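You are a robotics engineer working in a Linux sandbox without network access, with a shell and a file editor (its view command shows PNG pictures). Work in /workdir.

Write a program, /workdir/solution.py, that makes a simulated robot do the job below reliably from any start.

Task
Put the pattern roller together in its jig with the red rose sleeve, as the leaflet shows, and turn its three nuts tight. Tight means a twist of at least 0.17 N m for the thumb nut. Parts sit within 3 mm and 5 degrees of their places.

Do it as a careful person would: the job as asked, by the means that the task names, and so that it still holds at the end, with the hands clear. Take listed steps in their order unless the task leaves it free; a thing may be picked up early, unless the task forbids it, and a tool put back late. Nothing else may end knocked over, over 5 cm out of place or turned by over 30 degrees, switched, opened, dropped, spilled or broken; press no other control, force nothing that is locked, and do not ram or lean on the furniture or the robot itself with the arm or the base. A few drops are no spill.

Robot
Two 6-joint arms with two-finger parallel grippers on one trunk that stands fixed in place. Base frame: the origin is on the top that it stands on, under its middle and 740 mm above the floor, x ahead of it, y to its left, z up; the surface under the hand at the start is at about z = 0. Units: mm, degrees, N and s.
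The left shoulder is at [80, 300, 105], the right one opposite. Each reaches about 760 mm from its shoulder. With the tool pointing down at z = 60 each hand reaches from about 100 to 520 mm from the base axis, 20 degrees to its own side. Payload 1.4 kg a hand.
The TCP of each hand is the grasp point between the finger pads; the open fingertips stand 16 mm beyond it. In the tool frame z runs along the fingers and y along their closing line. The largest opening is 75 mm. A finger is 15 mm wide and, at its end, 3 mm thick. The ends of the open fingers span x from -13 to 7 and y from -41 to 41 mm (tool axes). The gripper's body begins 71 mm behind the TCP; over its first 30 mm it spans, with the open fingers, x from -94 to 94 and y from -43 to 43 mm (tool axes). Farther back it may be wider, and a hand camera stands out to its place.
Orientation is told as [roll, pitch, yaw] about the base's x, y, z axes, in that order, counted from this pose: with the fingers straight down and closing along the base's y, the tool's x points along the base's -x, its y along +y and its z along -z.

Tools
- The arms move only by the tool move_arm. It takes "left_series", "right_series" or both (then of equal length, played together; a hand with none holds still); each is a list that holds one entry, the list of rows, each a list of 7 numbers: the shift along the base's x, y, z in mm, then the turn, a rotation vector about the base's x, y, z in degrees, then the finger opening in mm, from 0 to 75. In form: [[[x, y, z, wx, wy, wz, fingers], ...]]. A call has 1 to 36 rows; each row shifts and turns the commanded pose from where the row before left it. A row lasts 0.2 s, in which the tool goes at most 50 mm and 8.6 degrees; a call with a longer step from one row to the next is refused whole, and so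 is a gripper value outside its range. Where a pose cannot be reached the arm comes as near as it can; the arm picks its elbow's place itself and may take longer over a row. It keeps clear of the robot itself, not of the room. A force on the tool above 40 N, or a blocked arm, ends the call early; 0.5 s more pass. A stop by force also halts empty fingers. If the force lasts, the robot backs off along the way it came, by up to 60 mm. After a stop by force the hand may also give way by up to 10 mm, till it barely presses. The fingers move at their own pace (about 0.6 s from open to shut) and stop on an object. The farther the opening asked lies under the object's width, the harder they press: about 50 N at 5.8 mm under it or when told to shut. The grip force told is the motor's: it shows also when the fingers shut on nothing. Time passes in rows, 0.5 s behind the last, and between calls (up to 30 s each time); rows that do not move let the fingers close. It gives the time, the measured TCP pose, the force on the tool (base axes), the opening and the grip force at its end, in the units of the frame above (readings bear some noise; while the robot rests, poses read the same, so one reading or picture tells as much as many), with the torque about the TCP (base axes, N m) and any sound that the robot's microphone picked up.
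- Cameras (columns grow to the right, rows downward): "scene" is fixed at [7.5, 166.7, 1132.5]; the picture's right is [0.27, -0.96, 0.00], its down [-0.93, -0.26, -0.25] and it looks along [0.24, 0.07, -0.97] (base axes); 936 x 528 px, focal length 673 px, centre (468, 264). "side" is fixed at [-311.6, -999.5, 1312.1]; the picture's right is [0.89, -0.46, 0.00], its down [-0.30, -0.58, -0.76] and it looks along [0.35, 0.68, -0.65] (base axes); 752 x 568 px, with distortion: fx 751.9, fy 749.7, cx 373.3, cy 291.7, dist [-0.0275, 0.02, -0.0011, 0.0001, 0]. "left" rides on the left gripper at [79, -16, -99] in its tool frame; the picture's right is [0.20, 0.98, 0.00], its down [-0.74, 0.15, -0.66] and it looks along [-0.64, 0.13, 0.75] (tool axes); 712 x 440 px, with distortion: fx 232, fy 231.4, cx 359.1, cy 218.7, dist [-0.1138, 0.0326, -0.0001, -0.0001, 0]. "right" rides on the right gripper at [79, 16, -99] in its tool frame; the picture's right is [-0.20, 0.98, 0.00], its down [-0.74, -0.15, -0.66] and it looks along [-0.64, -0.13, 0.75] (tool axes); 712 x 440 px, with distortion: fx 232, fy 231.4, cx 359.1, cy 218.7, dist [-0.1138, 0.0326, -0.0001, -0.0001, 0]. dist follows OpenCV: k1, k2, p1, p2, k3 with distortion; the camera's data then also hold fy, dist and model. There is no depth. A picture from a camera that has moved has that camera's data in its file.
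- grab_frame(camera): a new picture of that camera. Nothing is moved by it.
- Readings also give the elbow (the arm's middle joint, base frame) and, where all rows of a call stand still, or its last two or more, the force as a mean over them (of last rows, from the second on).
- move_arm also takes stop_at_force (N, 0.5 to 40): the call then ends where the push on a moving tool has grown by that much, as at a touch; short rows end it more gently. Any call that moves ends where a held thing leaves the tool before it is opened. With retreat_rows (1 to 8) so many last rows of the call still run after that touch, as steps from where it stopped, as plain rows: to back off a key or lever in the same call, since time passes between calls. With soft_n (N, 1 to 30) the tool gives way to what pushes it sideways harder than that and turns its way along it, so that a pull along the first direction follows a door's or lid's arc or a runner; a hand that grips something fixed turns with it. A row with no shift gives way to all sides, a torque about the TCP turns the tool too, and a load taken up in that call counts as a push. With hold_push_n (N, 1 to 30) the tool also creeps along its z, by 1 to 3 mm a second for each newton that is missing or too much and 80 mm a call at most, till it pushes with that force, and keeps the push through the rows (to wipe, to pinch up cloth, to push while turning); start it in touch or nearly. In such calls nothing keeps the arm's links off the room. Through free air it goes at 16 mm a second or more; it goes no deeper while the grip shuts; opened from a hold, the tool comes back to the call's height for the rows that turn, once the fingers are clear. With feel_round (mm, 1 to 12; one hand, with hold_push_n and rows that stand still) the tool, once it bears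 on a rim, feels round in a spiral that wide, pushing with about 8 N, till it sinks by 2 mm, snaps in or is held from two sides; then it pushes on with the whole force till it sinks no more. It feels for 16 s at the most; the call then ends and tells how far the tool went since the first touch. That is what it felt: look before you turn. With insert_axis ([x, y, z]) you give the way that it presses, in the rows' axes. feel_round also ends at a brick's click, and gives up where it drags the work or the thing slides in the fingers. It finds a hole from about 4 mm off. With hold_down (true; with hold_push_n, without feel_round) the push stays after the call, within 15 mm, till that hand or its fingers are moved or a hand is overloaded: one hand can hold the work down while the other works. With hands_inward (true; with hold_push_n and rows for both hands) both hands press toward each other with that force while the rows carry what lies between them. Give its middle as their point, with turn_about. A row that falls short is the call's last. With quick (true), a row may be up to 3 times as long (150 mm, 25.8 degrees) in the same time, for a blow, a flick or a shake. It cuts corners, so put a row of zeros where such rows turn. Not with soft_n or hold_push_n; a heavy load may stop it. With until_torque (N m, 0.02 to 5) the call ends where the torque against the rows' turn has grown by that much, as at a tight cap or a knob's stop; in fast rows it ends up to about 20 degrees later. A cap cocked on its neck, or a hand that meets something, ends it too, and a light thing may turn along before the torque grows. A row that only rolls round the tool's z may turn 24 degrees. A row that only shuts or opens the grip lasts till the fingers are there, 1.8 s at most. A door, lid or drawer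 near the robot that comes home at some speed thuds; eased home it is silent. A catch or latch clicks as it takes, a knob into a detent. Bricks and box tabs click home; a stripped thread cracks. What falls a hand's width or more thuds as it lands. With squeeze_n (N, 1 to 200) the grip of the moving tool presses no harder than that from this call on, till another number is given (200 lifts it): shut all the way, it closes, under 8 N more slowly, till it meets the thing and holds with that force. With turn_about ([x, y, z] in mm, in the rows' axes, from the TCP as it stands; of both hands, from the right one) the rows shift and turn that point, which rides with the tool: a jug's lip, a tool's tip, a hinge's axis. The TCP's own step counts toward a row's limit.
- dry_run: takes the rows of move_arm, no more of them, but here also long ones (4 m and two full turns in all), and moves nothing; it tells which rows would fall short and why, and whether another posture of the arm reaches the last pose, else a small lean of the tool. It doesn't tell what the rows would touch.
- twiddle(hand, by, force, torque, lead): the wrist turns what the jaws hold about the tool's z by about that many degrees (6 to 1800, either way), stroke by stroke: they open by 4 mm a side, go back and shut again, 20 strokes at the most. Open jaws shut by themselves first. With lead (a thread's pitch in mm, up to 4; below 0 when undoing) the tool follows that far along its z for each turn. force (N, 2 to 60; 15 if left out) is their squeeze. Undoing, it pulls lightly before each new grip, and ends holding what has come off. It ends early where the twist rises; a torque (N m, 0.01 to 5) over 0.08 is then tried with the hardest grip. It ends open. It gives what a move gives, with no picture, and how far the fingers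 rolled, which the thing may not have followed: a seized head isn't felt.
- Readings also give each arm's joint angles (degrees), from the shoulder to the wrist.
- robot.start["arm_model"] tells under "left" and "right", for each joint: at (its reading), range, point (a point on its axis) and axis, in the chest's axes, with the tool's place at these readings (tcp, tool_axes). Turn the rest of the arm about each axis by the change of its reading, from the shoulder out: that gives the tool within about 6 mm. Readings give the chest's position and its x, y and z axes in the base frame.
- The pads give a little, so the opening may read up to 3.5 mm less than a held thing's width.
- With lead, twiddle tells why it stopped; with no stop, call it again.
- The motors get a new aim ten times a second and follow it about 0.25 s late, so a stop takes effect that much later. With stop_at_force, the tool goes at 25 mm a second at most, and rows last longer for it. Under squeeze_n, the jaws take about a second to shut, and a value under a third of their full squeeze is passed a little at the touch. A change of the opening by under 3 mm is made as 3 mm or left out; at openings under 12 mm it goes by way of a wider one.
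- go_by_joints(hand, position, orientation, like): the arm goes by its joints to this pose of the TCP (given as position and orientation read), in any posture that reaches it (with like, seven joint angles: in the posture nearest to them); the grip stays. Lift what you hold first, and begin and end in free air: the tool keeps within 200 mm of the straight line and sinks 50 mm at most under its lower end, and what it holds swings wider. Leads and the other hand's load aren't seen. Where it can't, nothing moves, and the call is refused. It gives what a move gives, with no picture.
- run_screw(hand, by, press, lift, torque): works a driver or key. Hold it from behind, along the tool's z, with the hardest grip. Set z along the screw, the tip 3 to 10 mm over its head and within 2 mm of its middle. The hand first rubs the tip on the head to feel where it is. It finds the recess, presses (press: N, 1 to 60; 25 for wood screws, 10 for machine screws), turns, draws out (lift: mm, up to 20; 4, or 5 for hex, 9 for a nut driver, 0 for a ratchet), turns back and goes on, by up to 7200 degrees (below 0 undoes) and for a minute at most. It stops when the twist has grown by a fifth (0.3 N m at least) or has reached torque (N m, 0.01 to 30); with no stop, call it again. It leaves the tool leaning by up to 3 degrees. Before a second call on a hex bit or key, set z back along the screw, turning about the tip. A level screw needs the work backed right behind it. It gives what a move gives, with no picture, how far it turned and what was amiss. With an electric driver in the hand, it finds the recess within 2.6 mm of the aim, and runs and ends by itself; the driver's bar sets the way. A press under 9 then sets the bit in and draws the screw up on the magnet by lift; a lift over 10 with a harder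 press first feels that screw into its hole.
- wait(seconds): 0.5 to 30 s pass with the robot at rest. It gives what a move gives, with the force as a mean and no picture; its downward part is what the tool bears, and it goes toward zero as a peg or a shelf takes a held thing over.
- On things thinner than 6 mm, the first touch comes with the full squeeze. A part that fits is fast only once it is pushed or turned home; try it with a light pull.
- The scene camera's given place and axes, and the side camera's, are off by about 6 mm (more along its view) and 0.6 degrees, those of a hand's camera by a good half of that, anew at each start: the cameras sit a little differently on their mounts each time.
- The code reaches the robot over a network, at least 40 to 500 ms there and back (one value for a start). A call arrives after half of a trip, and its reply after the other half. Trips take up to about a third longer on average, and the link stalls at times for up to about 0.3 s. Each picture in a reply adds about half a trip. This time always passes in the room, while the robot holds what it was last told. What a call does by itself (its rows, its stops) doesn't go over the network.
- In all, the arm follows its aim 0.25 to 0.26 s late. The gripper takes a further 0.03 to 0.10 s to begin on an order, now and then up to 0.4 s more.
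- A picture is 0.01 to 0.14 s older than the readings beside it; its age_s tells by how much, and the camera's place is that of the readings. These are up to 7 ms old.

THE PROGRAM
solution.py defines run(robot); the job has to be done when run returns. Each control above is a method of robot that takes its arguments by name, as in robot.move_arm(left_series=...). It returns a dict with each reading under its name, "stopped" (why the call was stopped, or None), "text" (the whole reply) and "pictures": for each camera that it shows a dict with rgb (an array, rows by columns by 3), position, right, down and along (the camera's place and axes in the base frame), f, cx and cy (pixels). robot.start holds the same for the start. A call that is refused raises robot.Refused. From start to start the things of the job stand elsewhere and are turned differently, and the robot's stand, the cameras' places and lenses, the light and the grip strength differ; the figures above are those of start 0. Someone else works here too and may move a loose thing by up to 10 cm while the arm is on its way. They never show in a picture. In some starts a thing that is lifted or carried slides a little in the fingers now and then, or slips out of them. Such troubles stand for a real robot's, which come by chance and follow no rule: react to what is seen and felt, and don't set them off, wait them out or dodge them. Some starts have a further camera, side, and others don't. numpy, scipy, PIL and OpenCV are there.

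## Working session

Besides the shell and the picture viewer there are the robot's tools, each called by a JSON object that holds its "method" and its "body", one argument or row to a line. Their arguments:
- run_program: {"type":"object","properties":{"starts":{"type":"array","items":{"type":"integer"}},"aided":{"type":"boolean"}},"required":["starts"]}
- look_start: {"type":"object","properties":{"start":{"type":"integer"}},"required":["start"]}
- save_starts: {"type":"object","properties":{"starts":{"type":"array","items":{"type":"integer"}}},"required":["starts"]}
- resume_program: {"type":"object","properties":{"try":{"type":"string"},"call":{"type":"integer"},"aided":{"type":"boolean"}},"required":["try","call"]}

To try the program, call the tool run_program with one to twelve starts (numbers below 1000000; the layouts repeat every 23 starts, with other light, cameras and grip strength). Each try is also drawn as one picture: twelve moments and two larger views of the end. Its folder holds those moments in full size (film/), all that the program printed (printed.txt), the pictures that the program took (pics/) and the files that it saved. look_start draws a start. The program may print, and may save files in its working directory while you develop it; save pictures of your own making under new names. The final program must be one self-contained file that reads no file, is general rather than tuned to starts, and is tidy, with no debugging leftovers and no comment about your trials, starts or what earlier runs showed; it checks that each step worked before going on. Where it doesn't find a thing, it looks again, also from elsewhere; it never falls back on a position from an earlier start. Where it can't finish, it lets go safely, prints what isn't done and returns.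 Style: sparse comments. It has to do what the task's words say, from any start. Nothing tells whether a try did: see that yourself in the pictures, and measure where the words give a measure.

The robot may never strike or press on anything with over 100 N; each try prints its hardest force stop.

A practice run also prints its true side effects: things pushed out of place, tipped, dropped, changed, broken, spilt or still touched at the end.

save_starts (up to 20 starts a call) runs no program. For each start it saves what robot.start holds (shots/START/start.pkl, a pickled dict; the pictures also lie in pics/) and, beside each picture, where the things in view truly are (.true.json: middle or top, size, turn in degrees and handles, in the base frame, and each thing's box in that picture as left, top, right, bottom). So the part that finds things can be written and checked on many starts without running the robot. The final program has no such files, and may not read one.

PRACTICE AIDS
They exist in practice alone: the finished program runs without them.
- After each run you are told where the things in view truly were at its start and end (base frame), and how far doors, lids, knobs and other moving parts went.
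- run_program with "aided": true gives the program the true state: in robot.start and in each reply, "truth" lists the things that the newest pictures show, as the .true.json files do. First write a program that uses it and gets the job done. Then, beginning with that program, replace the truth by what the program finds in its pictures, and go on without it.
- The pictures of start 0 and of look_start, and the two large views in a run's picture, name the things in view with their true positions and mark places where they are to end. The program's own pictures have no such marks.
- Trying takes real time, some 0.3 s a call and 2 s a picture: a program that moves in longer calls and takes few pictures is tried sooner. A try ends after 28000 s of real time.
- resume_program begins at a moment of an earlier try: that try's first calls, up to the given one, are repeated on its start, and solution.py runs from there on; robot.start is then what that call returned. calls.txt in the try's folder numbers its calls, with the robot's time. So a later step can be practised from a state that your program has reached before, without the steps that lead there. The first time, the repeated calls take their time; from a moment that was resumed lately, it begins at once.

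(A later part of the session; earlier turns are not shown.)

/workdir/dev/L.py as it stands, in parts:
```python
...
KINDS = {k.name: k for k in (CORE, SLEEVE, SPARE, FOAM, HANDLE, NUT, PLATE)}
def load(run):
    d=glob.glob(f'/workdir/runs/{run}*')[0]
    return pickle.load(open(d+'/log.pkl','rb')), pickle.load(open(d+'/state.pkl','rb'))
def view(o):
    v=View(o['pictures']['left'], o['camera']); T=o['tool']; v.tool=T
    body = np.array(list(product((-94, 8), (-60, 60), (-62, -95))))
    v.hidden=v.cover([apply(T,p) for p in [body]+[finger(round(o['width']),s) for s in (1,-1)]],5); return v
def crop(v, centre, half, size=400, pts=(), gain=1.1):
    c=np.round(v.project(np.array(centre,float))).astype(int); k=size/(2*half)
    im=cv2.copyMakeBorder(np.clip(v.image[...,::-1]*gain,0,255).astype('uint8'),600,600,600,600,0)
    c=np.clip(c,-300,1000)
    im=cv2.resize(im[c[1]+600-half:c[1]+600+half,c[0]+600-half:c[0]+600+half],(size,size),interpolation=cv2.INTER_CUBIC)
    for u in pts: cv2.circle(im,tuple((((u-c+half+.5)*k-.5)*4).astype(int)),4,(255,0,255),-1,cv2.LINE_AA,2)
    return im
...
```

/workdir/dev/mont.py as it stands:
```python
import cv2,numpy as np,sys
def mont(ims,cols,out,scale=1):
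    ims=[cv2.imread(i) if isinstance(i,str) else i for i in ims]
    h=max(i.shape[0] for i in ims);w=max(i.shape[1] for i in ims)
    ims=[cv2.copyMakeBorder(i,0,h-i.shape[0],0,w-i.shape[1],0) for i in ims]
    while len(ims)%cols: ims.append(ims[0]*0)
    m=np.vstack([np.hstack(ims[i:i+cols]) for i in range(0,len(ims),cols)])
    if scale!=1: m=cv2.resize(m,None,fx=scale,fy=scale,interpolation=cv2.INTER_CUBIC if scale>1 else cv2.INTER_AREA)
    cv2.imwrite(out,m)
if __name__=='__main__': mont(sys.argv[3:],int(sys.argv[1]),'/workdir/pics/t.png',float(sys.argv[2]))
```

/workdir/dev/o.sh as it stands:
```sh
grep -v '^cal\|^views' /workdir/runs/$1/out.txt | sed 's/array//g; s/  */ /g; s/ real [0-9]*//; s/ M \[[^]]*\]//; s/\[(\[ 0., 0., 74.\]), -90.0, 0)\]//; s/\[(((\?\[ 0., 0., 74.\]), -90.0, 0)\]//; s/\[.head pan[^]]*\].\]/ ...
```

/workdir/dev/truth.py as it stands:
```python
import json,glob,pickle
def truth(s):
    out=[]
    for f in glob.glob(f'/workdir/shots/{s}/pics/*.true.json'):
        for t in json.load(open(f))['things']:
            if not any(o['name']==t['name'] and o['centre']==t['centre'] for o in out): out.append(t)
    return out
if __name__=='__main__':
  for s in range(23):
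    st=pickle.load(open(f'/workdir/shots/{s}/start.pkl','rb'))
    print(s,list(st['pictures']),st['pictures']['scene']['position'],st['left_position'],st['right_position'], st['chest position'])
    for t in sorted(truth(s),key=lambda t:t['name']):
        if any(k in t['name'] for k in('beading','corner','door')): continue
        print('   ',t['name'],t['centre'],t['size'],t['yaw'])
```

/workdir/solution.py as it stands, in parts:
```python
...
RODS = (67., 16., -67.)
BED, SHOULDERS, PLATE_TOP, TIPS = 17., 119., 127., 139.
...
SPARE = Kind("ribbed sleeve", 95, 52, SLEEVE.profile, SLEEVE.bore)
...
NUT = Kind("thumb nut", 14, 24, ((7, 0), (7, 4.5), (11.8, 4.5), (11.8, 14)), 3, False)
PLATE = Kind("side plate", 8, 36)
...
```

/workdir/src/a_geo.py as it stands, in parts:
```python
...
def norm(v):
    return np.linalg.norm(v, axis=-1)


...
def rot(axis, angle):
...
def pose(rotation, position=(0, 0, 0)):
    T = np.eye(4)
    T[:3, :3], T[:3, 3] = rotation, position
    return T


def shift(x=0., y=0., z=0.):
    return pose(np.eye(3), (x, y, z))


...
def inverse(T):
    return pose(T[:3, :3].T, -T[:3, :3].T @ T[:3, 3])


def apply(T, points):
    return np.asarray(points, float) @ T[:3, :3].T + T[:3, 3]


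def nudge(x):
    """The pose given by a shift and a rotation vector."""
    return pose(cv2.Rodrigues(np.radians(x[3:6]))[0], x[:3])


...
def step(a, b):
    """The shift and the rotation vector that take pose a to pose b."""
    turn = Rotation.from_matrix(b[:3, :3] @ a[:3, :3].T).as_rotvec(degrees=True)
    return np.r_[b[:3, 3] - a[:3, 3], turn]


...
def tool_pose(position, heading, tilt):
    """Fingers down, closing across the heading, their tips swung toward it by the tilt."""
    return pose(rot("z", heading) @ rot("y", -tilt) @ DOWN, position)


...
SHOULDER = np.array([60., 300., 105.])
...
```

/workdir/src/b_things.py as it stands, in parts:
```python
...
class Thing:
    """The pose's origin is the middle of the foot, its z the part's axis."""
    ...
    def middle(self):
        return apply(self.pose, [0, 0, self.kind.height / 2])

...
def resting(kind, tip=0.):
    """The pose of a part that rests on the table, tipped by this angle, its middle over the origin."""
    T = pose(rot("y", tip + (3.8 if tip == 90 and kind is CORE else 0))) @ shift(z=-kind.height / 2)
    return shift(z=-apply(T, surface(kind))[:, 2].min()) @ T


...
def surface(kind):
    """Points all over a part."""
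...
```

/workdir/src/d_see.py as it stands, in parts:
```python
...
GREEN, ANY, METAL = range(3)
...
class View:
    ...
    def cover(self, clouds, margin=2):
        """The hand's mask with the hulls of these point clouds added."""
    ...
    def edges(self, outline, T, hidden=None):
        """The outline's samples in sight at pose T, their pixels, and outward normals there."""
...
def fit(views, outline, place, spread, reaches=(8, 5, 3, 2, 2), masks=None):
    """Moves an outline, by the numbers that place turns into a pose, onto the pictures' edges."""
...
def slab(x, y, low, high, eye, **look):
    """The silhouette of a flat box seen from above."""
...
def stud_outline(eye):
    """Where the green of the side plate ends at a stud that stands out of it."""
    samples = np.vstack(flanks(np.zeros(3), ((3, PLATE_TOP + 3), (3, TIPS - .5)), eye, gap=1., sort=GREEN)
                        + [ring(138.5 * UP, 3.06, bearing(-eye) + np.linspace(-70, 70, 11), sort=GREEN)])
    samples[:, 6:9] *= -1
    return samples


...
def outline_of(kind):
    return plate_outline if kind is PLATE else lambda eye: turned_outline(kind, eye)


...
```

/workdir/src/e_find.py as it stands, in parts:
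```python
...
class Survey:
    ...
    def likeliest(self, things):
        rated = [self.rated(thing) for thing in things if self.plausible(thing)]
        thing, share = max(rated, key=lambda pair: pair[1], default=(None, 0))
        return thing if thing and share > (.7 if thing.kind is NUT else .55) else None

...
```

View /workdir/start0/pics/000_scene.png

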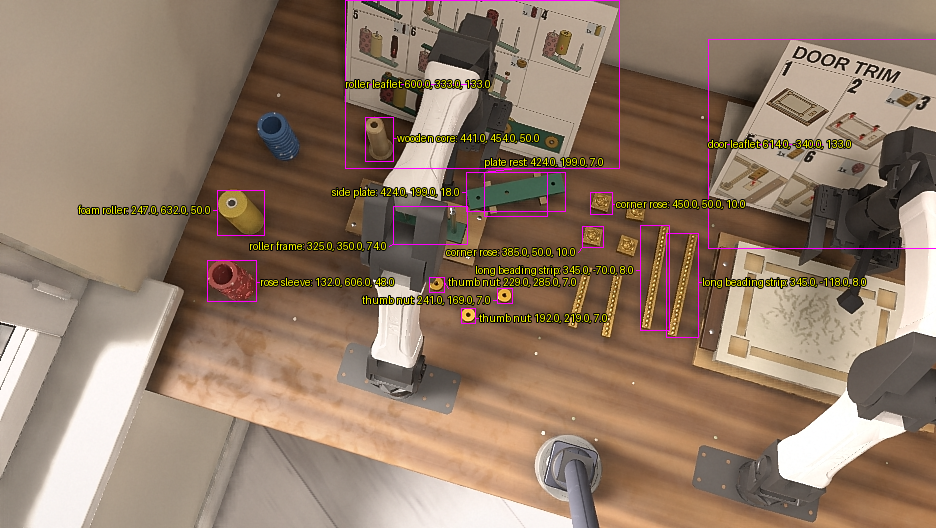

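View /workdir/start0/pics/000_left.png

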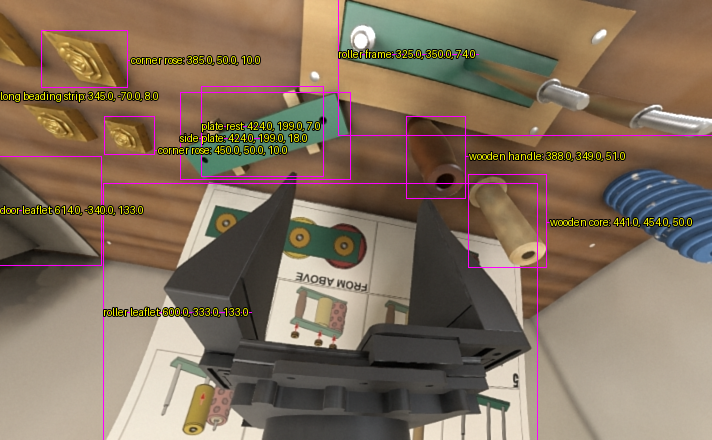

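```bash
cd /workdir; cat > dev/lay.py <<'E'
exec(open('/workdir/dev/L.py').read())
def layout(n):
    T=truth(n); jig=np.array([t for t in T if t['name']=='roller frame'][0]['centre'][:2]+[0.])
    things=[]
    for t in T:
        if t['name'] in KINDS:
            k=KINDS[t['name']]; c=np.array(t['centre'])-jig
            if k is PLATE: P=pose(rot('z',t['yaw']+90),[c[0],c[1],14])
            elif t['tilt']>45: P=pose(rot('z',t['yaw']),[c[0],c[1],0])@resting(k,90)
            else: P=shift(c[0],c[1])
            things.append(Thing(k,P))
    if not any(t.kind is SPARE for t in things): things.append(Thing(SPARE,shift(70,270)))
    return jig,things
if __name__=='__main__':
  for n in range(23):
    jig,things=layout(n); sh=SHOULDER-jig
    print(n,jig[:2].astype(int),' '.join(f"{t.kind.name.split()[1][:2] if t.kind is not SPARE else 'SP'}({t.middle[0]:.0f},{t.middle[1]:.0f}|{norm((t.middle-sh)[:2]):.0f})"+('L' if t.lying else '') for t in sorted(things,key=lambda t:t.kind.name)))
E
python3 dev/lay.py
```

```text
0 [325 350] ro(-78,282|381) SP(70,270|463) sl(-193,256|314) pl(99,-151|378) nu(-84,-181|223) nu(-133,-131|155) nu(-96,-65|170) co(116,104|411) ha(63,-1|332)
1 [325 350] ro(116,81|403) SP(70,270|463) sl(-90,89|223) pl(116,-83|382) nu(-82,-107|192) nu(-205,-197|159) nu(-75,-208|247) co(105,189|440) ha(-110,7|165)
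2 [325 400] ro(100,127|430) SP(70,270|499) sl(-102,130|282) pl(97,-141|364) nu(-215,-31|85) nu(-100,-128|167) nu(123,41|413) co(22,183|403) ha(-106,-270|233)L
3 [325 400] ro(-226,277|379) SP(70,270|499) sl(-82,-36|194) pl(99,-145|367) nu(-175,-120|92) nu(-18,-260|294) nu(-5,-198|278) co(-232,64|167) ha(-47,129|316)
4 [325 400] ro(-177,183|296) SP(70,270|499) sl(-8,168|371) pl(86,-182|360) nu(-29,-133|238) nu(-122,-173|161) nu(124,10|404) co(-84,-27|195) ha(-130,-100|135)
5 [325 400] ro(-226,98|202) SP(70,270|499) sl(-176,358|467) pl(95,-182|369) nu(-7,-209|280) nu(142,-15|416) nu(96,-37|366) co(81,44|375) ha(-279,-232|133)
6 [325 200] ro(75,105|340) SP(70,270|376) sl(-140,147|134) pl(120,-29|406) nu(106,-235|500) nu(-164,-141|261) nu(-75,-141|307) co(-76,29|202) ha(-80,-260|405)
7 [275 450] ro(-75,-17|193) SP(70,270|508) sl(-139,287|444) pl(90,-178|306) nu(128,9|378) nu(-190,33|185) nu(-136,-164|80) co(-161,121|276) ha(-51,-223|180)
8 [325 350] ro(-20,160|323) SP(70,270|463) sl(-126,265|344) pl(96,-124|369) nu(-165,87|170) nu(-68,62|227) nu(-2,-174|291) co(-72,-81|195) ha(-109,-183|205)
9 [325 200] ro(-33,225|264) SP(70,270|376) sl(120,67|386) pl(114,-79|419) nu(-78,-172|330) nu(60,-215|453) nu(36,-154|394) co(-102,2|190) ha(-170,-54|181)
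10 [325 200] ro(-173,321|239) SP(70,270|376) sl(-79,153|193) pl(110,-126|438) nu(-92,-220|364) nu(-68,-64|256) nu(-100,-13|200) co(-153,-128|254) ha(-101,73|166)
11 [325 200] ro(89,183|364) SP(70,270|376) sl(-23,261|291) pl(103,-17|386) nu(-66,-185|348) nu(-172,-45|172) nu(52,-143|399) co(-44,148|226) ha(-93,-38|221)
12 [325 400] ro(-197,74|187) SP(70,270|499) sl(-50,311|464) pl(123,-155|392) nu(-101,-223|205) nu(-43,-191|240) nu(67,116|396) co(-114,105|255) ha(-105,-93|160)
13 [325 200] ro(-8,183|270) SP(70,270|376) sl(-86,86|180) pl(118,-152|458) nu(-157,149|119) nu(-173,-59|184) nu(-76,-25|227) co(-44,290|291) ha(63,8|341)
14 [325 400] ro(105,159|452) SP(70,270|499) sl(-142,330|447) pl(78,-184|353) nu(70,33|360) nu(-96,-32|182) nu(89,-58|356) co(-8,186|385) ha(-157,-208|153)
15 [325 350] ro(84,61|366) SP(70,270|463) sl(-58,339|441) pl(111,-184|399) nu(-91,-92|179) nu(-30,-242|303) nu(66,-37|331) co(59,138|375) ha(-86,105|237)
16 [325 450] ro(-131,-74|154) SP(70,270|537) sl(83,169|472) pl(126,-142|391) nu(-40,-162|225) nu(-53,-232|227) nu(-62,-101|209) co(-74,100|315) ha(110,24|413)
17 [325 400] ro(104,164|454) SP(70,270|499) sl(-46,171|348) pl(128,-118|393) nu(94,12|376) nu(2,-176|278) nu(63,-63|330) co(-79,39|232) ha(-86,-141|184)
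18 [325 400] ro(-23,242|419) SP(70,270|499) sl(-26,145|342) pl(105,-164|375) nu(-225,-262|167) nu(-42,-234|260) nu(91,47|385) co(-140,-164|140) ha(-100,74|240)
19 [325 400] ro(-96,41|220) SP(70,270|499) sl(-190,113|226) pl(98,-112|363) nu(-161,-73|107) nu(-41,-135|227) nu(-43,-261|274) co(96,74|401) ha(-102,-141|168)
20 [325 200] ro(114,109|379) SP(70,270|376) sl(35,164|307) pl(129,-120|451) nu(-70,-52|247) nu(-146,-97|230) nu(-23,-209|392) co(-152,21|138) ha(-90,49|182)
21 [325 200] ro(102,44|371) SP(70,270|376) sl(-158,88|108) pl(100,-106|419) nu(-30,-156|348) nu(-205,-99|208) nu(-100,-127|281) co(89,171|361) ha(-171,-182|297)
22 [325 400] ro(-103,197|338) SP(70,270|499) sl(-146,21|170) pl(118,-62|385) nu(-71,49|245) nu(-56,-262|264) nu(-63,-81|203) co(-33,231|404) ha(-128,-92|137)
```

```bash
cd /workdir; sed 's/array//g; s/  */ /g; s/ real [0-9]*//; s/\[.head pan[^]]*\].\]//' runs/016_start4/out.txt | cut -c1-190 | head -90; cat runs/016_start4/printed.txt | tail -5; ls runs/016_start4
```

```text
take thumb nut [ -29. -133. 0.] grip [ 0. 0. 19.] 0 40 [ 18.8 -1.9 130.6 49.1 89.8 -70.9]
 check thumb nut 71 0.84 [ 1. 1.5 0.1 0. 0. -0. ]
 shut # 13 t 346.2 p [ -28.9 -132. 18.2] F [2.3, -0.5, 0.4] M [-0.02, 0.04, -0.02] w 22.4 56.8 
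 hold 35 0.92 [-0.5 -0.5 0.2 -0.1 -0.4 -0. ] mid [ -27.5 -132.6 44. ] lean 0.6 [(([ -29., -134., 44.]), -102.0, 0), (([-122., -173., 7.]), 18.0, 0)]
 hold 37 0.97 [-0.6 -0.1 0.5 -0.1 -0.5 0. ] mid [ 0.7 16.1 170.8] lean 3.1 [(([ 0., 16., 171.]), 13.0, 2), (([-122., -173., 7.]), 18.0, 0)]
stud 25 [-0.3 66. ] 27 1.0
stud 25 [ -4.2 -65. ] 10 0.37037037037037035
stud 25 [-2.5 14.2] 23 0.8518518518518519
 hold 36 0.95 [-0.3 0.1 0.2 -0.1 -0.4 -0. ] mid [ -1. 16. 163.3] lean 1.8 [(([ -1., 15., 164.]), 13.0, 0), (([-122., -173., 7.]), 18.0, 0)]
stud 18 [-0.5 67.5] 27 1.0
stud 18 [ -1.8 -65.6] 12 0.4444444444444444
stud 18 [-0.9 16.5] 19 1.0
 hold 37 0.95 [-0.2 0.1 0.2 -0.1 -0.1 -0. ] mid [ -1.7 15.5 148. ] lean 0.2 [(([ -1., 15., 149.]), 13.0, 2), (([-122., -173., 7.]), 18.0, 0)]
lower [ -1.9 14. 138.8] # 36 t 370.9 p [ -2.4 13.5 158. ] F [-1.8, -0.4, -0.7] M [0.02, 0.0, -0.02] w 22.4 57.1 stopped in row 3 (left hand): the force on the tool changed by as much as was 
lower [ -1.8 13.9 138.7] # 41 t 376.4 p [ -2.1 13.4 158. ] F [1.0, 0.9, -0.2] M [-0.06, 0.01, -0.03] w 22.4 57.2 stopped in row 4 (left hand): the force on the tool changed by as much as was
lower [ -0.4 15.7 132.4] # 46 t 382.4 p [ -0.8 15. 151.6] F [-2.6, 0.0, -1.7] M [0.16, 0.01, 0.01] w 22.4 56.9 stopped in row 6 (left hand): the force on the tool changed by as much as was a
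 hold 38 0.97 [-0.1 -0.3 -0.1 -0. -0.7 0. ] mid [ -0.3 15.4 139.6] lean 0.9 [(([ -1., 16., 140.]), 13.0, 0), (([-122., -173., 7.]), 18.0, 0)]
centre [-0.2 15.5] [-1.2 0.3]
stroke # 47 t 382.4 p [ -0.8 15. 151.7] F [-2.6, 0.0, -1.7] M [0.16, 0.01, 0.01] w 22.4 56.9 stopped in row 6 (left hand): the force on the tool changed by as much as was asked; the commande
 25 [0.16, 0.01, 0.01] (([ -1., 16., 140.]), 13.0, 0) [(([-1., -1., 74.]), -90.0, 0)]
 back # 50 t 386.9 p [ 0.7 13.6 149.1] F [1.6, 1.7, 2.1] M [-0.01, -0.01, -0.06] w 44.2 0.0 
 shut # 52 t 390.4 p [ 0.4 15.3 147.9] F [-0.5, 1.0, -0.1] M [-0.01, -0.01, 0.02] w 22.8 14.0 
stroke # 53 t 397.5 p [ -0.4 17.6 147. ] F [1.6, 1.5, 3.8] M [-0.1, -0.08, 0.05] w 22.8 13.8 
 -98 [-0.1, -0.08, 0.05] (([ 0., 16., 140.]), 129.0, 0) [(([ 0., 0., 74.]), -90.0, 0)]
 back # 56 t 403.2 p [ -0.1 16.1 147.6] F [2.4, 2.0, 1.8] M [-0.01, -0.04, 0.03] w 43.8 0.1 
 shut # 58 t 406.6 p [ 0.7 15.1 148.7] F [0.1, 0.5, 0.1] M [-0.02, 0.03, -0.01] w 22.8 15.9 
stroke # 59 t 413.8 p [ 0.3 16.2 147.8] F [-0.9, -1.1, 0.6] M [0.01, -0.1, 0.03] w 22.8 16.0 
 -98 [0.01, -0.1, 0.03] (([ 0., 16., 139.]), -114.0, 0) [(([ 0., -1., 74.]), -90.0, 0)]
 back # 62 t 419.7 p [ 1.7 15.2 149.6] F [1.2, 0.9, 1.4] M [0.02, 0.03, -0.08] w 43.8 0.1 
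 shut # 67 t 426.2 p [ 0.8 15.1 147.8] F [-0.2, -0.5, 0.5] M [-0.01, -0.03, -0.01] w 23.2 8.0 
stroke # 68 t 433.8 p [ 0.5 17.9 147.1] F [1.3, 0.7, 1.7] M [0.02, -0.05, 0.05] w 22.8 10.7 
 -97 [0.02, -0.05, 0.05] (([ 0., 16., 138.]), 7.0, 0) [(([ 0., 0., 74.]), -90.0, 0)]
 back # 71 t 439.4 p [ 1. 16.1 147.1] F [1.4, 1.0, 1.5] M [0.01, -0.02, -0.03] w 43.8 0.1 
 shut # 76 t 446.1 p [ 0.7 14.9 147.8] F [-0.1, -0.5, 0.1] M [-0.01, -0.01, -0.01] w 22.8 14.3 
stroke # 77 t 453.6 p [ 0.6 17.4 147. ] F [1.3, 0.8, 0.8] M [-0.04, -0.09, 0.09] w 22.8 14.7 
 -98 [-0.04, -0.09, 0.09] (([ 0., 16., 138.]), 126.0, 0) [(([ 0., 0., 74.]), -90.0, 0)]
 back # 80 t 459.3 p [ 0.3 14.3 147.6] F [0.9, 0.8, 0.2] M [-0.03, 0.0, -0.02] w 43.8 0.0 
 shut # 84 t 464.6 p [ 0.5 15.9 148.3] F [-1.8, -0.5, -0.5] M [0.02, -0.03, 0.0] w 22.8 14.1 
stroke # 85 t 471.5 p [ 0.6 17.7 147.3] F [2.7, -0.3, 1.2] M [0.02, 0.0, 0.03] w 22.8 13.5 
 -98 [0.02, 0.0, 0.03] (([ 0., 16., 137.]), -115.0, 0) [(([ 0., 0., 74.]), -90.0, 0)]
 back # 88 t 477.2 p [ 2.5 16.3 148.5] F [1.5, 0.9, 0.6] M [-0.02, -0.02, -0.04] w 43.8 0.1 
 shut # 91 t 481.8 p [ 1.5 15.7 148.4] F [0.7, 0.3, 0.6] M [-0.03, 0.03, 0.0] w 23.0 15.4 
stroke # 92 t 489.4 p [ 1.3 18. 147.2] F [1.7, 0.8, 0.5] M [0.04, -0.05, 0.02] w 22.8 14.3 
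 -98 [0.04, -0.05, 0.02] (([ 1., 16., 136.]), 7.0, 0) [(([ 0., 0., 74.]), -91.0, 0)]
 back # 95 t 495.0 p [ 1.7 16.2 147.9] F [1.3, 2.2, 0.7] M [0.01, 0.03, -0.03] w 43.8 0.0 
 shut # 98 t 499.7 p [ 1.1 15.6 147.5] F [-0.4, -0.3, 0.2] M [-0.02, 0.0, 0.01] w 23.2 7.4 
stroke # 99 t 506.8 p [ 1.3 17.2 146.6] F [1.0, 0.5, 2.9] M [-0.08, -0.08, 0.07] w 23.0 10.6 
 -98 [-0.08, -0.08, 0.07] (([ 1., 16., 136.]), 128.0, 0) [(([ 0., 0., 74.]), -91.0, 0)]
 back # 102 t 512.5 p [ 2.3 16.7 147.6] F [1.2, 1.1, 0.3] M [-0.01, -0.01, 0.0] w 44.0 0.1 
 shut # 106 t 517.8 p [ 1.7 15. 148.4] F [-0.1, -0.1, 1.0] M [-0.05, 0.03, -0.03] w 22.8 13.9 
stroke # 107 t 525.0 p [ 0.7 17. 147.9] F [-2.4, -1.6, -0.1] M [0.04, -0.07, 0.06] w 22.8 13.7 
 -98 [0.04, -0.07, 0.06] (([ 0., 16., 135.]), -113.0, 0) [(([ 0., 0., 74.]), -91.0, 0)]
 back # 110 t 530.8 p [ 1.6 15. 147.7] F [-1.5, -0.5, -1.9] M [-0.01, 0.01, -0.03] w 43.8 0.1 
 shut # 115 t 537.1 p [ 0.9 14.6 147.6] F [-0.4, 0.8, 0.2] M [-0.03, -0.01, -0.02] w 22.8 14.4 
stroke # 116 t 545.5 p [ -0.4 16.6 146.7] F [1.8, 0.8, 2.6] M [0.04, 0.03, 0.09] w 22.8 14.4 
 -97 [0.04, 0.03, 0.09] (([ 0., 16., 134.]), 7.0, 0) [(([ 0., 0., 74.]), -91.0, 0)]
 back # 119 t 551.2 p [ 0.3 15.1 147.6] F [2.6, 1.4, 1.4] M [0.02, 0.0, 0.0] w 43.8 0.1 
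 shut # 121 t 554.7 p [ 1.1 14.3 148.2] F [-0.2, 0.2, 0.4] M [0.01, 0.06, -0.05] w 22.8 13.9 
stroke # 122 t 556.0 p [ 0.8 14.7 148.2] F [0.9, 1.4, 2.3] M [0.15, 0.0, -0.04] w 22.8 14.0 stopped in row 3 (left hand): the torque grew by the amount asked; the commanded pose is now the m
 140 [0.15, 0.0, -0.04] (([ 0., 16., 134.]), 4.0, 0) [(([ 0., 0., 74.]), -90.0, 0)]
call 123
 shut # 130 t 567.6 p [ -0.5 14.9 147. ] F [-1.1, -0.7, 0.1] M [0.05, 0.0, 0.05] w 23.2 14.8 
37.9 [0.04, 0.0, 0.05] (([ 0., 16., 134.]), 3.0, 0) []
34.7 [0.02, 0.01, 0.11] (([ 0., 16., 134.]), 3.0, 0) []
31.7 [0.04, 0.02, 0.08] (([ 0., 16., 134.]), 3.0, 0) []
28.6 [0.05, 0.02, 0.08] (([ 0., 16., 134.]), 3.0, 0) []
25.5 [-0.04, -0.02, 0.03] (([ 0., 16., 134.]), 3.0, 0) []
22.5 [-0.01, 0.04, 0.01] (([ 0., 16., 134.]), 3.0, 0) []
19.4 [-0.02, 0.07, 0.11] (([ 0., 16., 134.]), 3.0, 0) []
 shut # 151 t 585.6 p [ -0.7 14.5 147.9] F [0.1, 0.5, 0.4] M [-0.04, -0.09, 0.05] w 22.8 20.9 
38.4 [0.06, -0.01, 0.14] (([ 0., 16., 134.]), 2.0, 0) []
35.1 [-0.09, 0.0, 0.19] (([ 0., 16., 134.]), 2.0, 0) []
32.0 [0.08, 0.02, 0.13] (([ 0., 16., 134.]), 2.0, 0) []
28.6 [0.04, 0.05, 0.16] (([ 0., 16., 134.]), 2.0, 0) []
26.0 [0.03, -0.01, 0.07] (([ 0., 16., 134.]), 2.0, 0) []
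22.8 [0.01, 0.03, 0.08] (([ 0., 16., 134.]), 2.0, 0) []
19.6 [0.02, 0.07, 0.07] (([ 0., 16., 134.]), 2.0, 0) []
 shut # 172 t 602.6 p [ 0.8 16.1 148.1] F [1.5, 1.5, 1.2] M [-0.08, -0.05, 0.04] w 22.4 57.2 
38.8 [0.19, -0.07, 0.19] (([ 0., 16., 135.]), 1.0, 0) []
35.8 [0.07, -0.06, 0.25] (([ 0., 16., 134.]), -2.0, 0) []
32.9 [-0.05, -0.06, 0.35] (([ 0., 16., 134.]), -5.0, 0) []
30.1 [-0.25, -0.07, 0.33] (([ 0., 16., 134.]), -8.0, 0) []
27.1 [-0.21, -0.03, 0.44] (([ 0., 16., 134.]), -11.0, 0) []
24.6 [-0.26, -0.02, 0.46] (([ 0., 15., 134.]), -13.0, 0) []
21.9 [-0.47, -0.05, 0.43] (([ 0., 15., 135.]), -16.0, 0) []
calls.txt
film
film.png
log.pkl
out.txt
pics
printed.txt
solution.py
state.pkl
```

```bash
cd /workdir; sh dev/o.sh 013_start9 200 | head -70
```

```text
x [ 0.9 0.7 0.1 1. 3.6 -1.1 1.9 -1.5 0.4 0.1 0. -0.1 2.6 -3.5 0.2 -0.2 -0.9 -0.1 0.5 -0.1 -0.5 -0.8]
take wooden core [-102. 2. 0.] grip [ 0. 0. 86.] 20 48 [ 29.3 -28.3 134.8 52.8 86.2 1.5]
 check wooden core 129 0.77 [ 1.7 0.2 -0.9 0. 0. 0. ]
 shut # 32 t 62.0 p [-100.1 2.8 84.9] F [-0.5, -1.5, -0.5] w 29.9 52.8 
 hold 98 0.77 [-0. -0.5 -1.8 0.9 0.3 -0.3] mid [-98.9 3.4 105.8] lean 0.9 [(([-101., 3., 106.]), -35.0, 1)]
 present [ 6.5 -5.9 85.9 78.8 88.6 3.4] 9.5
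 hold 103 0.82 [ 0.1 -0. -0. 0.1 0.1 -0. ] mid [ 0.5 67. 194.4] lean 0.4 [(([ -1., 66., 195.]), -10.0, 0)]
 frame 438 0.87 [0.2 1.1 0.2 0. 0. 0.3]
 lower 123 [ 0.2 0.6 123.2] 0.1 # 42 t 77.2 p [ 0.2 68.5 207.4] F [1.7, -0.1, 1.9] w 29.9 53.4 
 hold 103 0.81 [-0. 0. -0. -0. -0. 0.] mid [ 1. 68.1 172.5] lean 0.2 [(([ 0., 67., 173.]), -9.0, 1)]
 true [(([ 0., 67., 173.]), -9.0, 1)] 
 lower 112 [ -0.4 -0. 113.7] 0.2 # 48 t 83.8 p [ 0.1 67.8 197.9] F [0.6, 0.5, 0.4] w 29.9 52.4 
 lower 16.5 [ 1.3 -1.6 18.5] 0.7 # 49 t 91.2 p [ 0.5 66.3 102.7] F [1.5, -0.6, 1.7] w 29.9 53.0 
placed wooden core [(([ 1., 67., 67.]), -10.0, 0)]  # 52
take rose sleeve [120. 67. 0.] grip [ 0. 0. 81.] 20 68 [ 2.4 17. 94.9 49. 77.6 -24.1]
 check rose sleeve 124 0.76 [ 3.2 1.2 -2.1 0. 0. 0. ]
 shut # 64 t 114.3 p [122.7 68.1 79.5] F [-1.2, -0.8, 0.3] w 49.0 6.7 
 hold 89 0.81 [-0.7 -0.5 -2.2 0.9 -0.3 -0.3] mid [123.6 70.4 102.7] lean 0.7 [(([120., 69., 103.]), -23.0, 1)]
 present [ 8.2 -3.1 84. 84.1 100.8 43.5] 9.8
 hold 84 0.76 [ 0.9 -0.1 1.6 0. -0.6 -0. ] mid [ -1.2 65.7 190.8] lean 0.3 [(([ -3., 63., 192.]), 45.0, 1)]
 frame 173 0.91 [-0.2 1.3 -0. -0.1 -0.1 0.2]
 hold 84 0.76 [-0. -0. 0.1 0. -0. -0. ] mid [ 0.9 67.9 189.7] lean 0.2 [(([ -1., 65., 191.]), 46.0, 1)]
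 frame 175 0.94 [-0.2 1.3 -0. -0.1 -0.1 0.1]
 lower 121 [ -0.1 -0.5 120.3] 0.1 # 79 t 135.6 p [ 1.2 67.4 201.5] F [1.7, -0.3, 0.4] w 50.8 11.5 
 hold 89 0.79 [ 0.2 0.4 -0.3 -0.5 0. 0.2] mid [ -1.1 67.1 167.4] lean 0.8 [(([ -2., 65., 168.]), 45.0, 1)]
 true [(([ -2., 65., 168.]), 45.0, 1)] 
 lower 110 [ -1.9 1. 117.1] 0.3 # 85 t 142.0 p [ -0.3 69.1 198. ] F [-1.5, 0.4, -2.0] w 50.8 10.8 stopped in row 4 (left hand): the force on the tool changed by as much as was asked; the commanded pos
 blocked [(([ -3., 65., 165.]), 45.0, 1)]
 feel # 87 t 155.4 p [ 1.2 69. 118.3] F [-1.2, -0.5, -1.5] w 50.8 10.7 
 lower 110 [ -0.8 1.6 108.8] 0.3 # 88 t 161.3 p [ 0.5 69.7 189.7] F [0.0, -0.5, -2.0] w 50.8 11.0 
 lower 20.5 [-0.9 1.2 22.8] 0.2 # 89 t 168.2 p [ 0.8 69.7 103.7] F [2.6, -0.7, 0.5] w 50.8 11.0 
placed rose sleeve [(([-2., 67., 69.]), 46.0, 0)]  # 92
take foam roller [-33. 225. 0.] grip [ 0. 0. 86.] 20 64 [-29.9 -10.2 122.8 46.4 87.4 2. ]
 check foam roller 117 0.74 [ 0.7 -0.8 -0.1 0. 0. -0. ]
 shut # 101 t 188.5 p [-32.7 224. 86.1] F [-0.3, -0.4, -0.7] w 47.3 10.9 
 hold 95 0.83 [-1.8 0.5 1.3 0.2 1. -0.1] mid [-30.8 224.3 102.7] lean 1.0 [(([-33., 223., 104.]), -155.0, 0)]
 present [ 12.6 -1.2 80.3 86.6 70.1 -48.4] 4.3
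 hold 96 0.85 [-0.2 -0.2 0.1 0.1 -0.1 -0.1] mid [ 1.7 15.9 195.9] lean 0.5 [(([ 0., 18., 197.]), 109.0, 1)]
 frame 213 0.87 [-0.1 -0.1 0.1 -0. 0. -0.1]
 hold 105 0.93 [ 0. -0.3 -0. 0.2 -0. -0.1] mid [ 2.1 17. 192. ] lean 0.2 [(([ 0., 19., 193.]), 109.0, 1)]
 frame 201 0.84 [ 0.1 -0. 0.1 -0. 0. -0.1]
 hold 98 0.87 [ 0.1 0.1 -0. -0.1 0.1 0. ] mid [ 1.7 16.6 192.5] lean 0.2 [(([ -1., 18., 194.]), 109.0, 1)]
 frame 197 0.85 [0.4 0.7 0. 0. 0. 0.1]
 lower 123 [ -0.3 0.2 123.7] 0.0 # 121 t 214.8 p [ -2.4 20.2 210.6] F [1.0, 0.5, -0.2] w 47.3 10.5 
 hold 105 0.93 [-0.2 -0.2 0.1 0. -0.1 -0. ] mid [ 2.9 17.8 172.7] lean 0.3 [(([ 1., 19., 174.]), 109.0, 1)]
 true [(([ 1., 19., 174.]), 109.0, 1)] 
 lower 112 [ -2.2 -3.2 112.8] 0.3 # 127 t 221.5 p [ -3.7 17. 199.7] F [1.3, 0.3, 0.6] w 47.3 10.9 
 lower 16.5 [ 0.5 -3. 18.1] 0.6 # 128 t 229.2 p [ -1.8 18. 104.9] F [0.8, -0.4, -0.7] w 47.3 11.2 
placed foam roller [(([ 0., 16., 67.]), 109.0, 0)]  # 131
take wooden handle [-170. -54. 0.] grip [ 0. 0. 64.] 20 45 [ 58.6 -30. 140.4 49.8 92.5 19.9]
 check wooden handle 124 0.88 [ 1.6 0.2 -0.4 0. 0. -0. ]
 shut # 137 t 246.4 p [-168.1 -53.8 63.5] F [0.3, -0.6, 1.1] w 28.1 52.7 
 hold 74 0.92 [-0.5 0.3 -1.4 0.2 0.6 -0.1] mid [-166.4 -53. 131.3] lean 0.6 [(([-169., -53., 131.]), 46.0, 0)]
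 present [31. 1.5 84.1 72.9 87.2 3.1] 12.0
 hold 71 0.89 [ 0.1 0.1 -0.2 0. -0.1 -0. ] mid [ 1. -66.1 196.1] lean 0.2 [(([ -1., -67., 195.]), 56.0, 0)]
 frame 219 0.91 [ 0.4 0.8 0.3 -0. 0. 0. ]
 hold 69 0.86 [-0.1 0. 0.1 -0. 0. 0. ] mid [ 1.7 -65.2 192.9] lean 0.4 [(([ -1., -66., 192.]), 56.0, 1)]
 frame 216 0.91 [ 0.9 1.2 0.2 -0. -0. 0.2]
 lower 123 [ 0.1 -0.4 122.2] 0.2 # 152 t 266.7 p [ 0.3 -66.3 184.6] F [1.2, 0.3, 1.5] w 28.1 52.7 
 hold 65 0.81 [ 0. -0.2 0.1 0.3 0. -0.1] mid [ 2. -65.3 173. ] lean 0.2 [(([ 0., -66., 172.]), 56.0, 1)]
 true [(([ 0., -66., 172.]), 56.0, 1)] 
 lower 112 [ -1.2 -1.1 112.6] 0.4 # 156 t 271.1 p [ -0.8 -66.6 175.1] F [3.2, -1.4, 1.8] w 28.1 53.2 
 lower 16.5 [ 0.4 -0.5 17.9] 0.1 # 157 t 278.6 p [ 0.8 -66.4 80.4] F [0.0, -0.4, 3.2] w 28.1 53.1 
placed wooden handle [(([ 0., -67., 68.]), 56.0, 0)] [(([-1., 0., 74.]), -90.0, 0)] # 160
take side plate [114. -79. 14.] grip [ 0. -15. 6.] 0 52 [ 30.8 41.4 72.1 65.4 86.1 -57. ]
 check side plate 169 0.99 [ 1.3 1.6 0.8 0. 0. -0.4]
 shut # 172 t 302.1 p [115.9 -93.1 20.4] F [1.3, -1.6, 2.6] w 35.4 52.9 
 hold 106 1.0 [-1.9 0.7 0.4 0.1 0.3 -0.7] mid [118.2 -78.5 60.2] lean 0.2 [(([117., -79., 59.]), -90.0, 0)]
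 present [ 29.1 7.1 91.1 80.8 85.8 -59.3] 7.0
 hold 106 1.0 [-0. 0. 0.1 0.1 0. 0. ] mid [ 2.5 1.6 150.2] lean 0.0 [(([ 1., 0., 149.]), -90.0, 0)]
```

```bash
cd /workdir; cat > dev/r9.py <<'E'
exec(open('/workdir/dev/L.py').read())
ims=[]
for run in ('016','015','014'):
    L,S=load(run)
    looks=[o for o in L if o.get('tag')=='look' and o['tool'][2,3]>155]
    print(run,[(o['n'],o['tool'][:3,3].round(0).tolist()) for o in looks][:8])
    for o in looks[:3]:
        v=view(o)
        pts=[v.edges(plate_outline,shift(z=SHOULDERS))[1]]+[v.edges(stud_outline,shift(0,y))[1] for y in RODS]
        ims.append(crop(v,[0,0,135],150,500,np.vstack(pts)))
cv2.imwrite('/workdir/pics/a.png',np.vstack([np.hstack(ims[:3]),np.hstack(ims[3:6])]))
E
python3 dev/r9.py
```

```text
016 [(21, [-0.0, 15.0, 183.0]), (26, [-2.0, 15.0, 175.0]), (31, [-2.0, 15.0, 160.0])]
015 []
014 [(20, [-4.0, 13.0, 164.0]), (25, [-4.0, 11.0, 162.0]), (30, [-4.0, 11.0, 161.0]), (37, [-5.0, 12.0, 157.0]), (48, [4.0, 16.0, 156.0])]
```

View /workdir/pics/a.png

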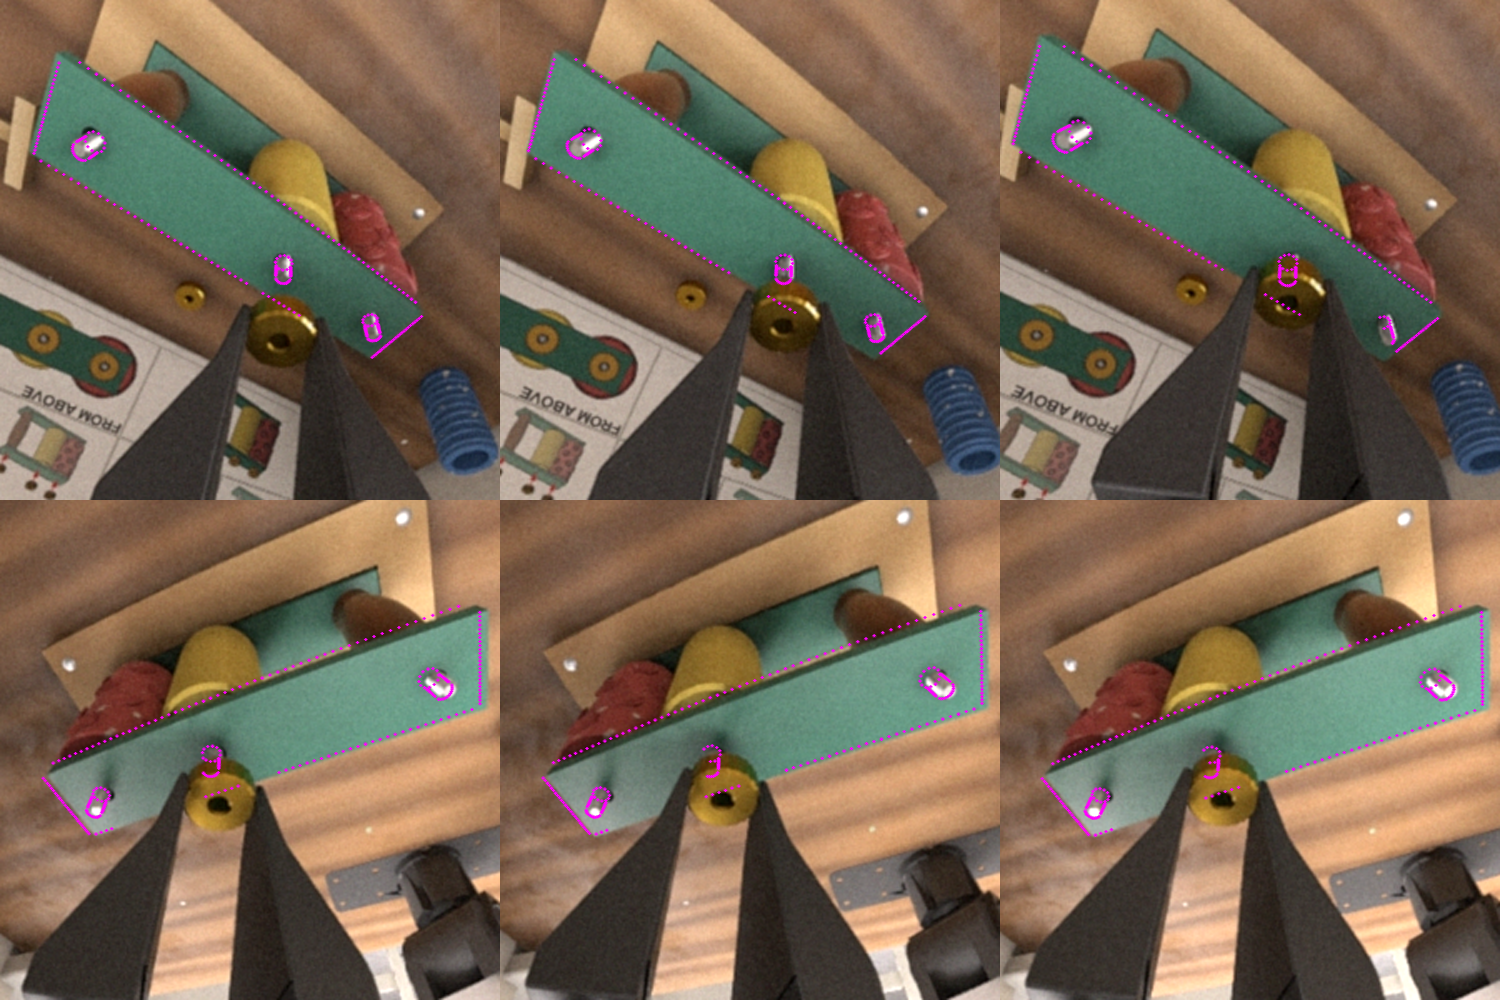

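```bash
cd /workdir; cat > dev/r9.py <<'E'
exec(open('/workdir/dev/L.py').read())
def top_outline(eye):
    studs=[stud_outline(eye-[0,y,0])+np.r_[0,y,np.zeros(9)] for y in RODS]
    return np.vstack(slab(18,85,SHOULDERS,PLATE_TOP,eye,sort=GREEN,weight=.5)+studs)
spot=np.array([0,16,TIPS])
for run in ('016','014'):
    L,S=load(run)
    looks=[o for o in L if o.get('tag')=='look' and o['tool'][2,3]>150]
    for o in looks[:5]:
        v=view(o); T=o['tool']; hold=inverse(tool_pose([0,0,19],0,0))
        f=fit([v],outline_of(NUT),lambda x:T@nudge(x)@hold,[2,1.5,2,1,2,1],(6,4,3,2,2)); nut=f.pose
        hidden=v.cover([apply(nut,surface(NUT))],1)
        g=fit([v],top_outline,lambda x:shift(*spot)@nudge(x)@shift(*-spot),[2,2,1.5,.5,.5,1],(8,5,3,2,2),[hidden])
        P=likeliest(v,stud_outline,[shift(a,16+b) for a,b in sorted(product(np.arange(-4,4.1,.8),repeat=2),key=norm)],hidden)
        s=fit([v],stud_outline,lambda x:shift(*x)@P,[1.5,1.5],(3,2,2),[hidden])
        s2=fit([v],stud_outline,lambda x:g.pose@shift(*x)@shift(y=16),[.4,.4],(2,2),[hidden])
        tr=[(t['centre'],t['yaw']) for t in o['truth'] if t['name']=='roller frame']
        print(run,o['n'],'nut',nut[:3,3],'all',apply(g.pose,spot),g.count,round(g.share,2),step(np.eye(4),g.pose)[3:],'one',s.pose[:2,3],s.count,'both',apply(s2.pose,[0,0,TIPS]),s2.count,tr)
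E
python3 dev/r9.py
```

```text
016 21 nut [  1.18  16.26 163.56] all [ -0.2   15.37 138.85] 191 0.84 [-0.1   0.11 -0.29] one [-0.06 15.21] 29 both [ -0.06  15.27 138.85] 29 [([325.0, 400.0, 74.0], -90.0)]
016 26 nut [ -0.97  15.95 156.37] all [ -0.54  16.33 139.11] 171 0.81 [-0.05  0.09  0.02] one [-2.99 14.5 ] 18 both [ -0.47  16.21 139.11] 9 [([325.0, 400.0, 74.0], -90.0)]
016 31 nut [ -2.03  15.28 141.25] all [ -1.37  16.65 138.97] 138 0.8 [-0.25 -0.01  0.05] one [-0. 16.] 0 both [ -1.37  16.65 138.97] 0 [([325.0, 400.0, 74.0], -90.0)]
016 47 nut [ -0.53  15.06 132.92] all [ -0.98  15.49 138.97] 136 0.8 [-0.28  0.08 -0.21] one [-0. 16.] 0 both [ -0.98  15.49 138.97] 0 [([324.0, 399.0, 74.0], -90.0)]
016 48 nut [ -0.63  15.13 132.95] all [ -1.06  15.5  139.1 ] 133 0.79 [-0.27  0.07 -0.2 ] one [-0. 16.] 0 both [ -1.06  15.5  139.1 ] 0 [([324.0, 399.0, 74.0], -90.0)]
014 20 nut [ -2.29  13.22 144.06] all [ -0.76  13.74 139.41] 147 0.75 [-0.12 -0.09 -0.3 ] one [-0. 16.] 0 both [ -0.76  13.74 139.41] 0 [([325.0, 400.0, 74.0], -90.0)]
014 25 nut [ -1.93  11.48 142.26] all [ -0.93  14.31 139.75] 151 0.77 [-0.18 -0.16 -0.18] one [-0. 16.] 0 both [ -0.93  14.31 139.75] 0 [([325.0, 400.0, 74.0], -90.0)]
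014 30 nut [ -2.    11.49 141.47] all [ -0.55  14.02 139.64] 144 0.74 [-0.12 -0.08 -0.23] one [-0. 16.] 0 both [ -0.55  14.02 139.64] 0 [([325.0, 400.0, 74.0], -90.0)]
014 37 nut [ -2.09  11.81 137.78] all [ -1.49  16.12 138.84] 145 0.75 [ 0.03 -0.07 -0.01] one [-0. 16.] 0 both [ -1.49  16.12 138.84] 0 [([325.0, 400.0, 74.0], -90.0)]
014 39 nut [ -5.22  22.95 134.86] all [ -0.33  13.63 139.25] 96 0.83 [-0.09  0.05 -0.12] one [-0. 16.] 0 both [ -0.33  13.63 139.25] 0 [([325.0, 400.0, 74.0], -90.0)]
```

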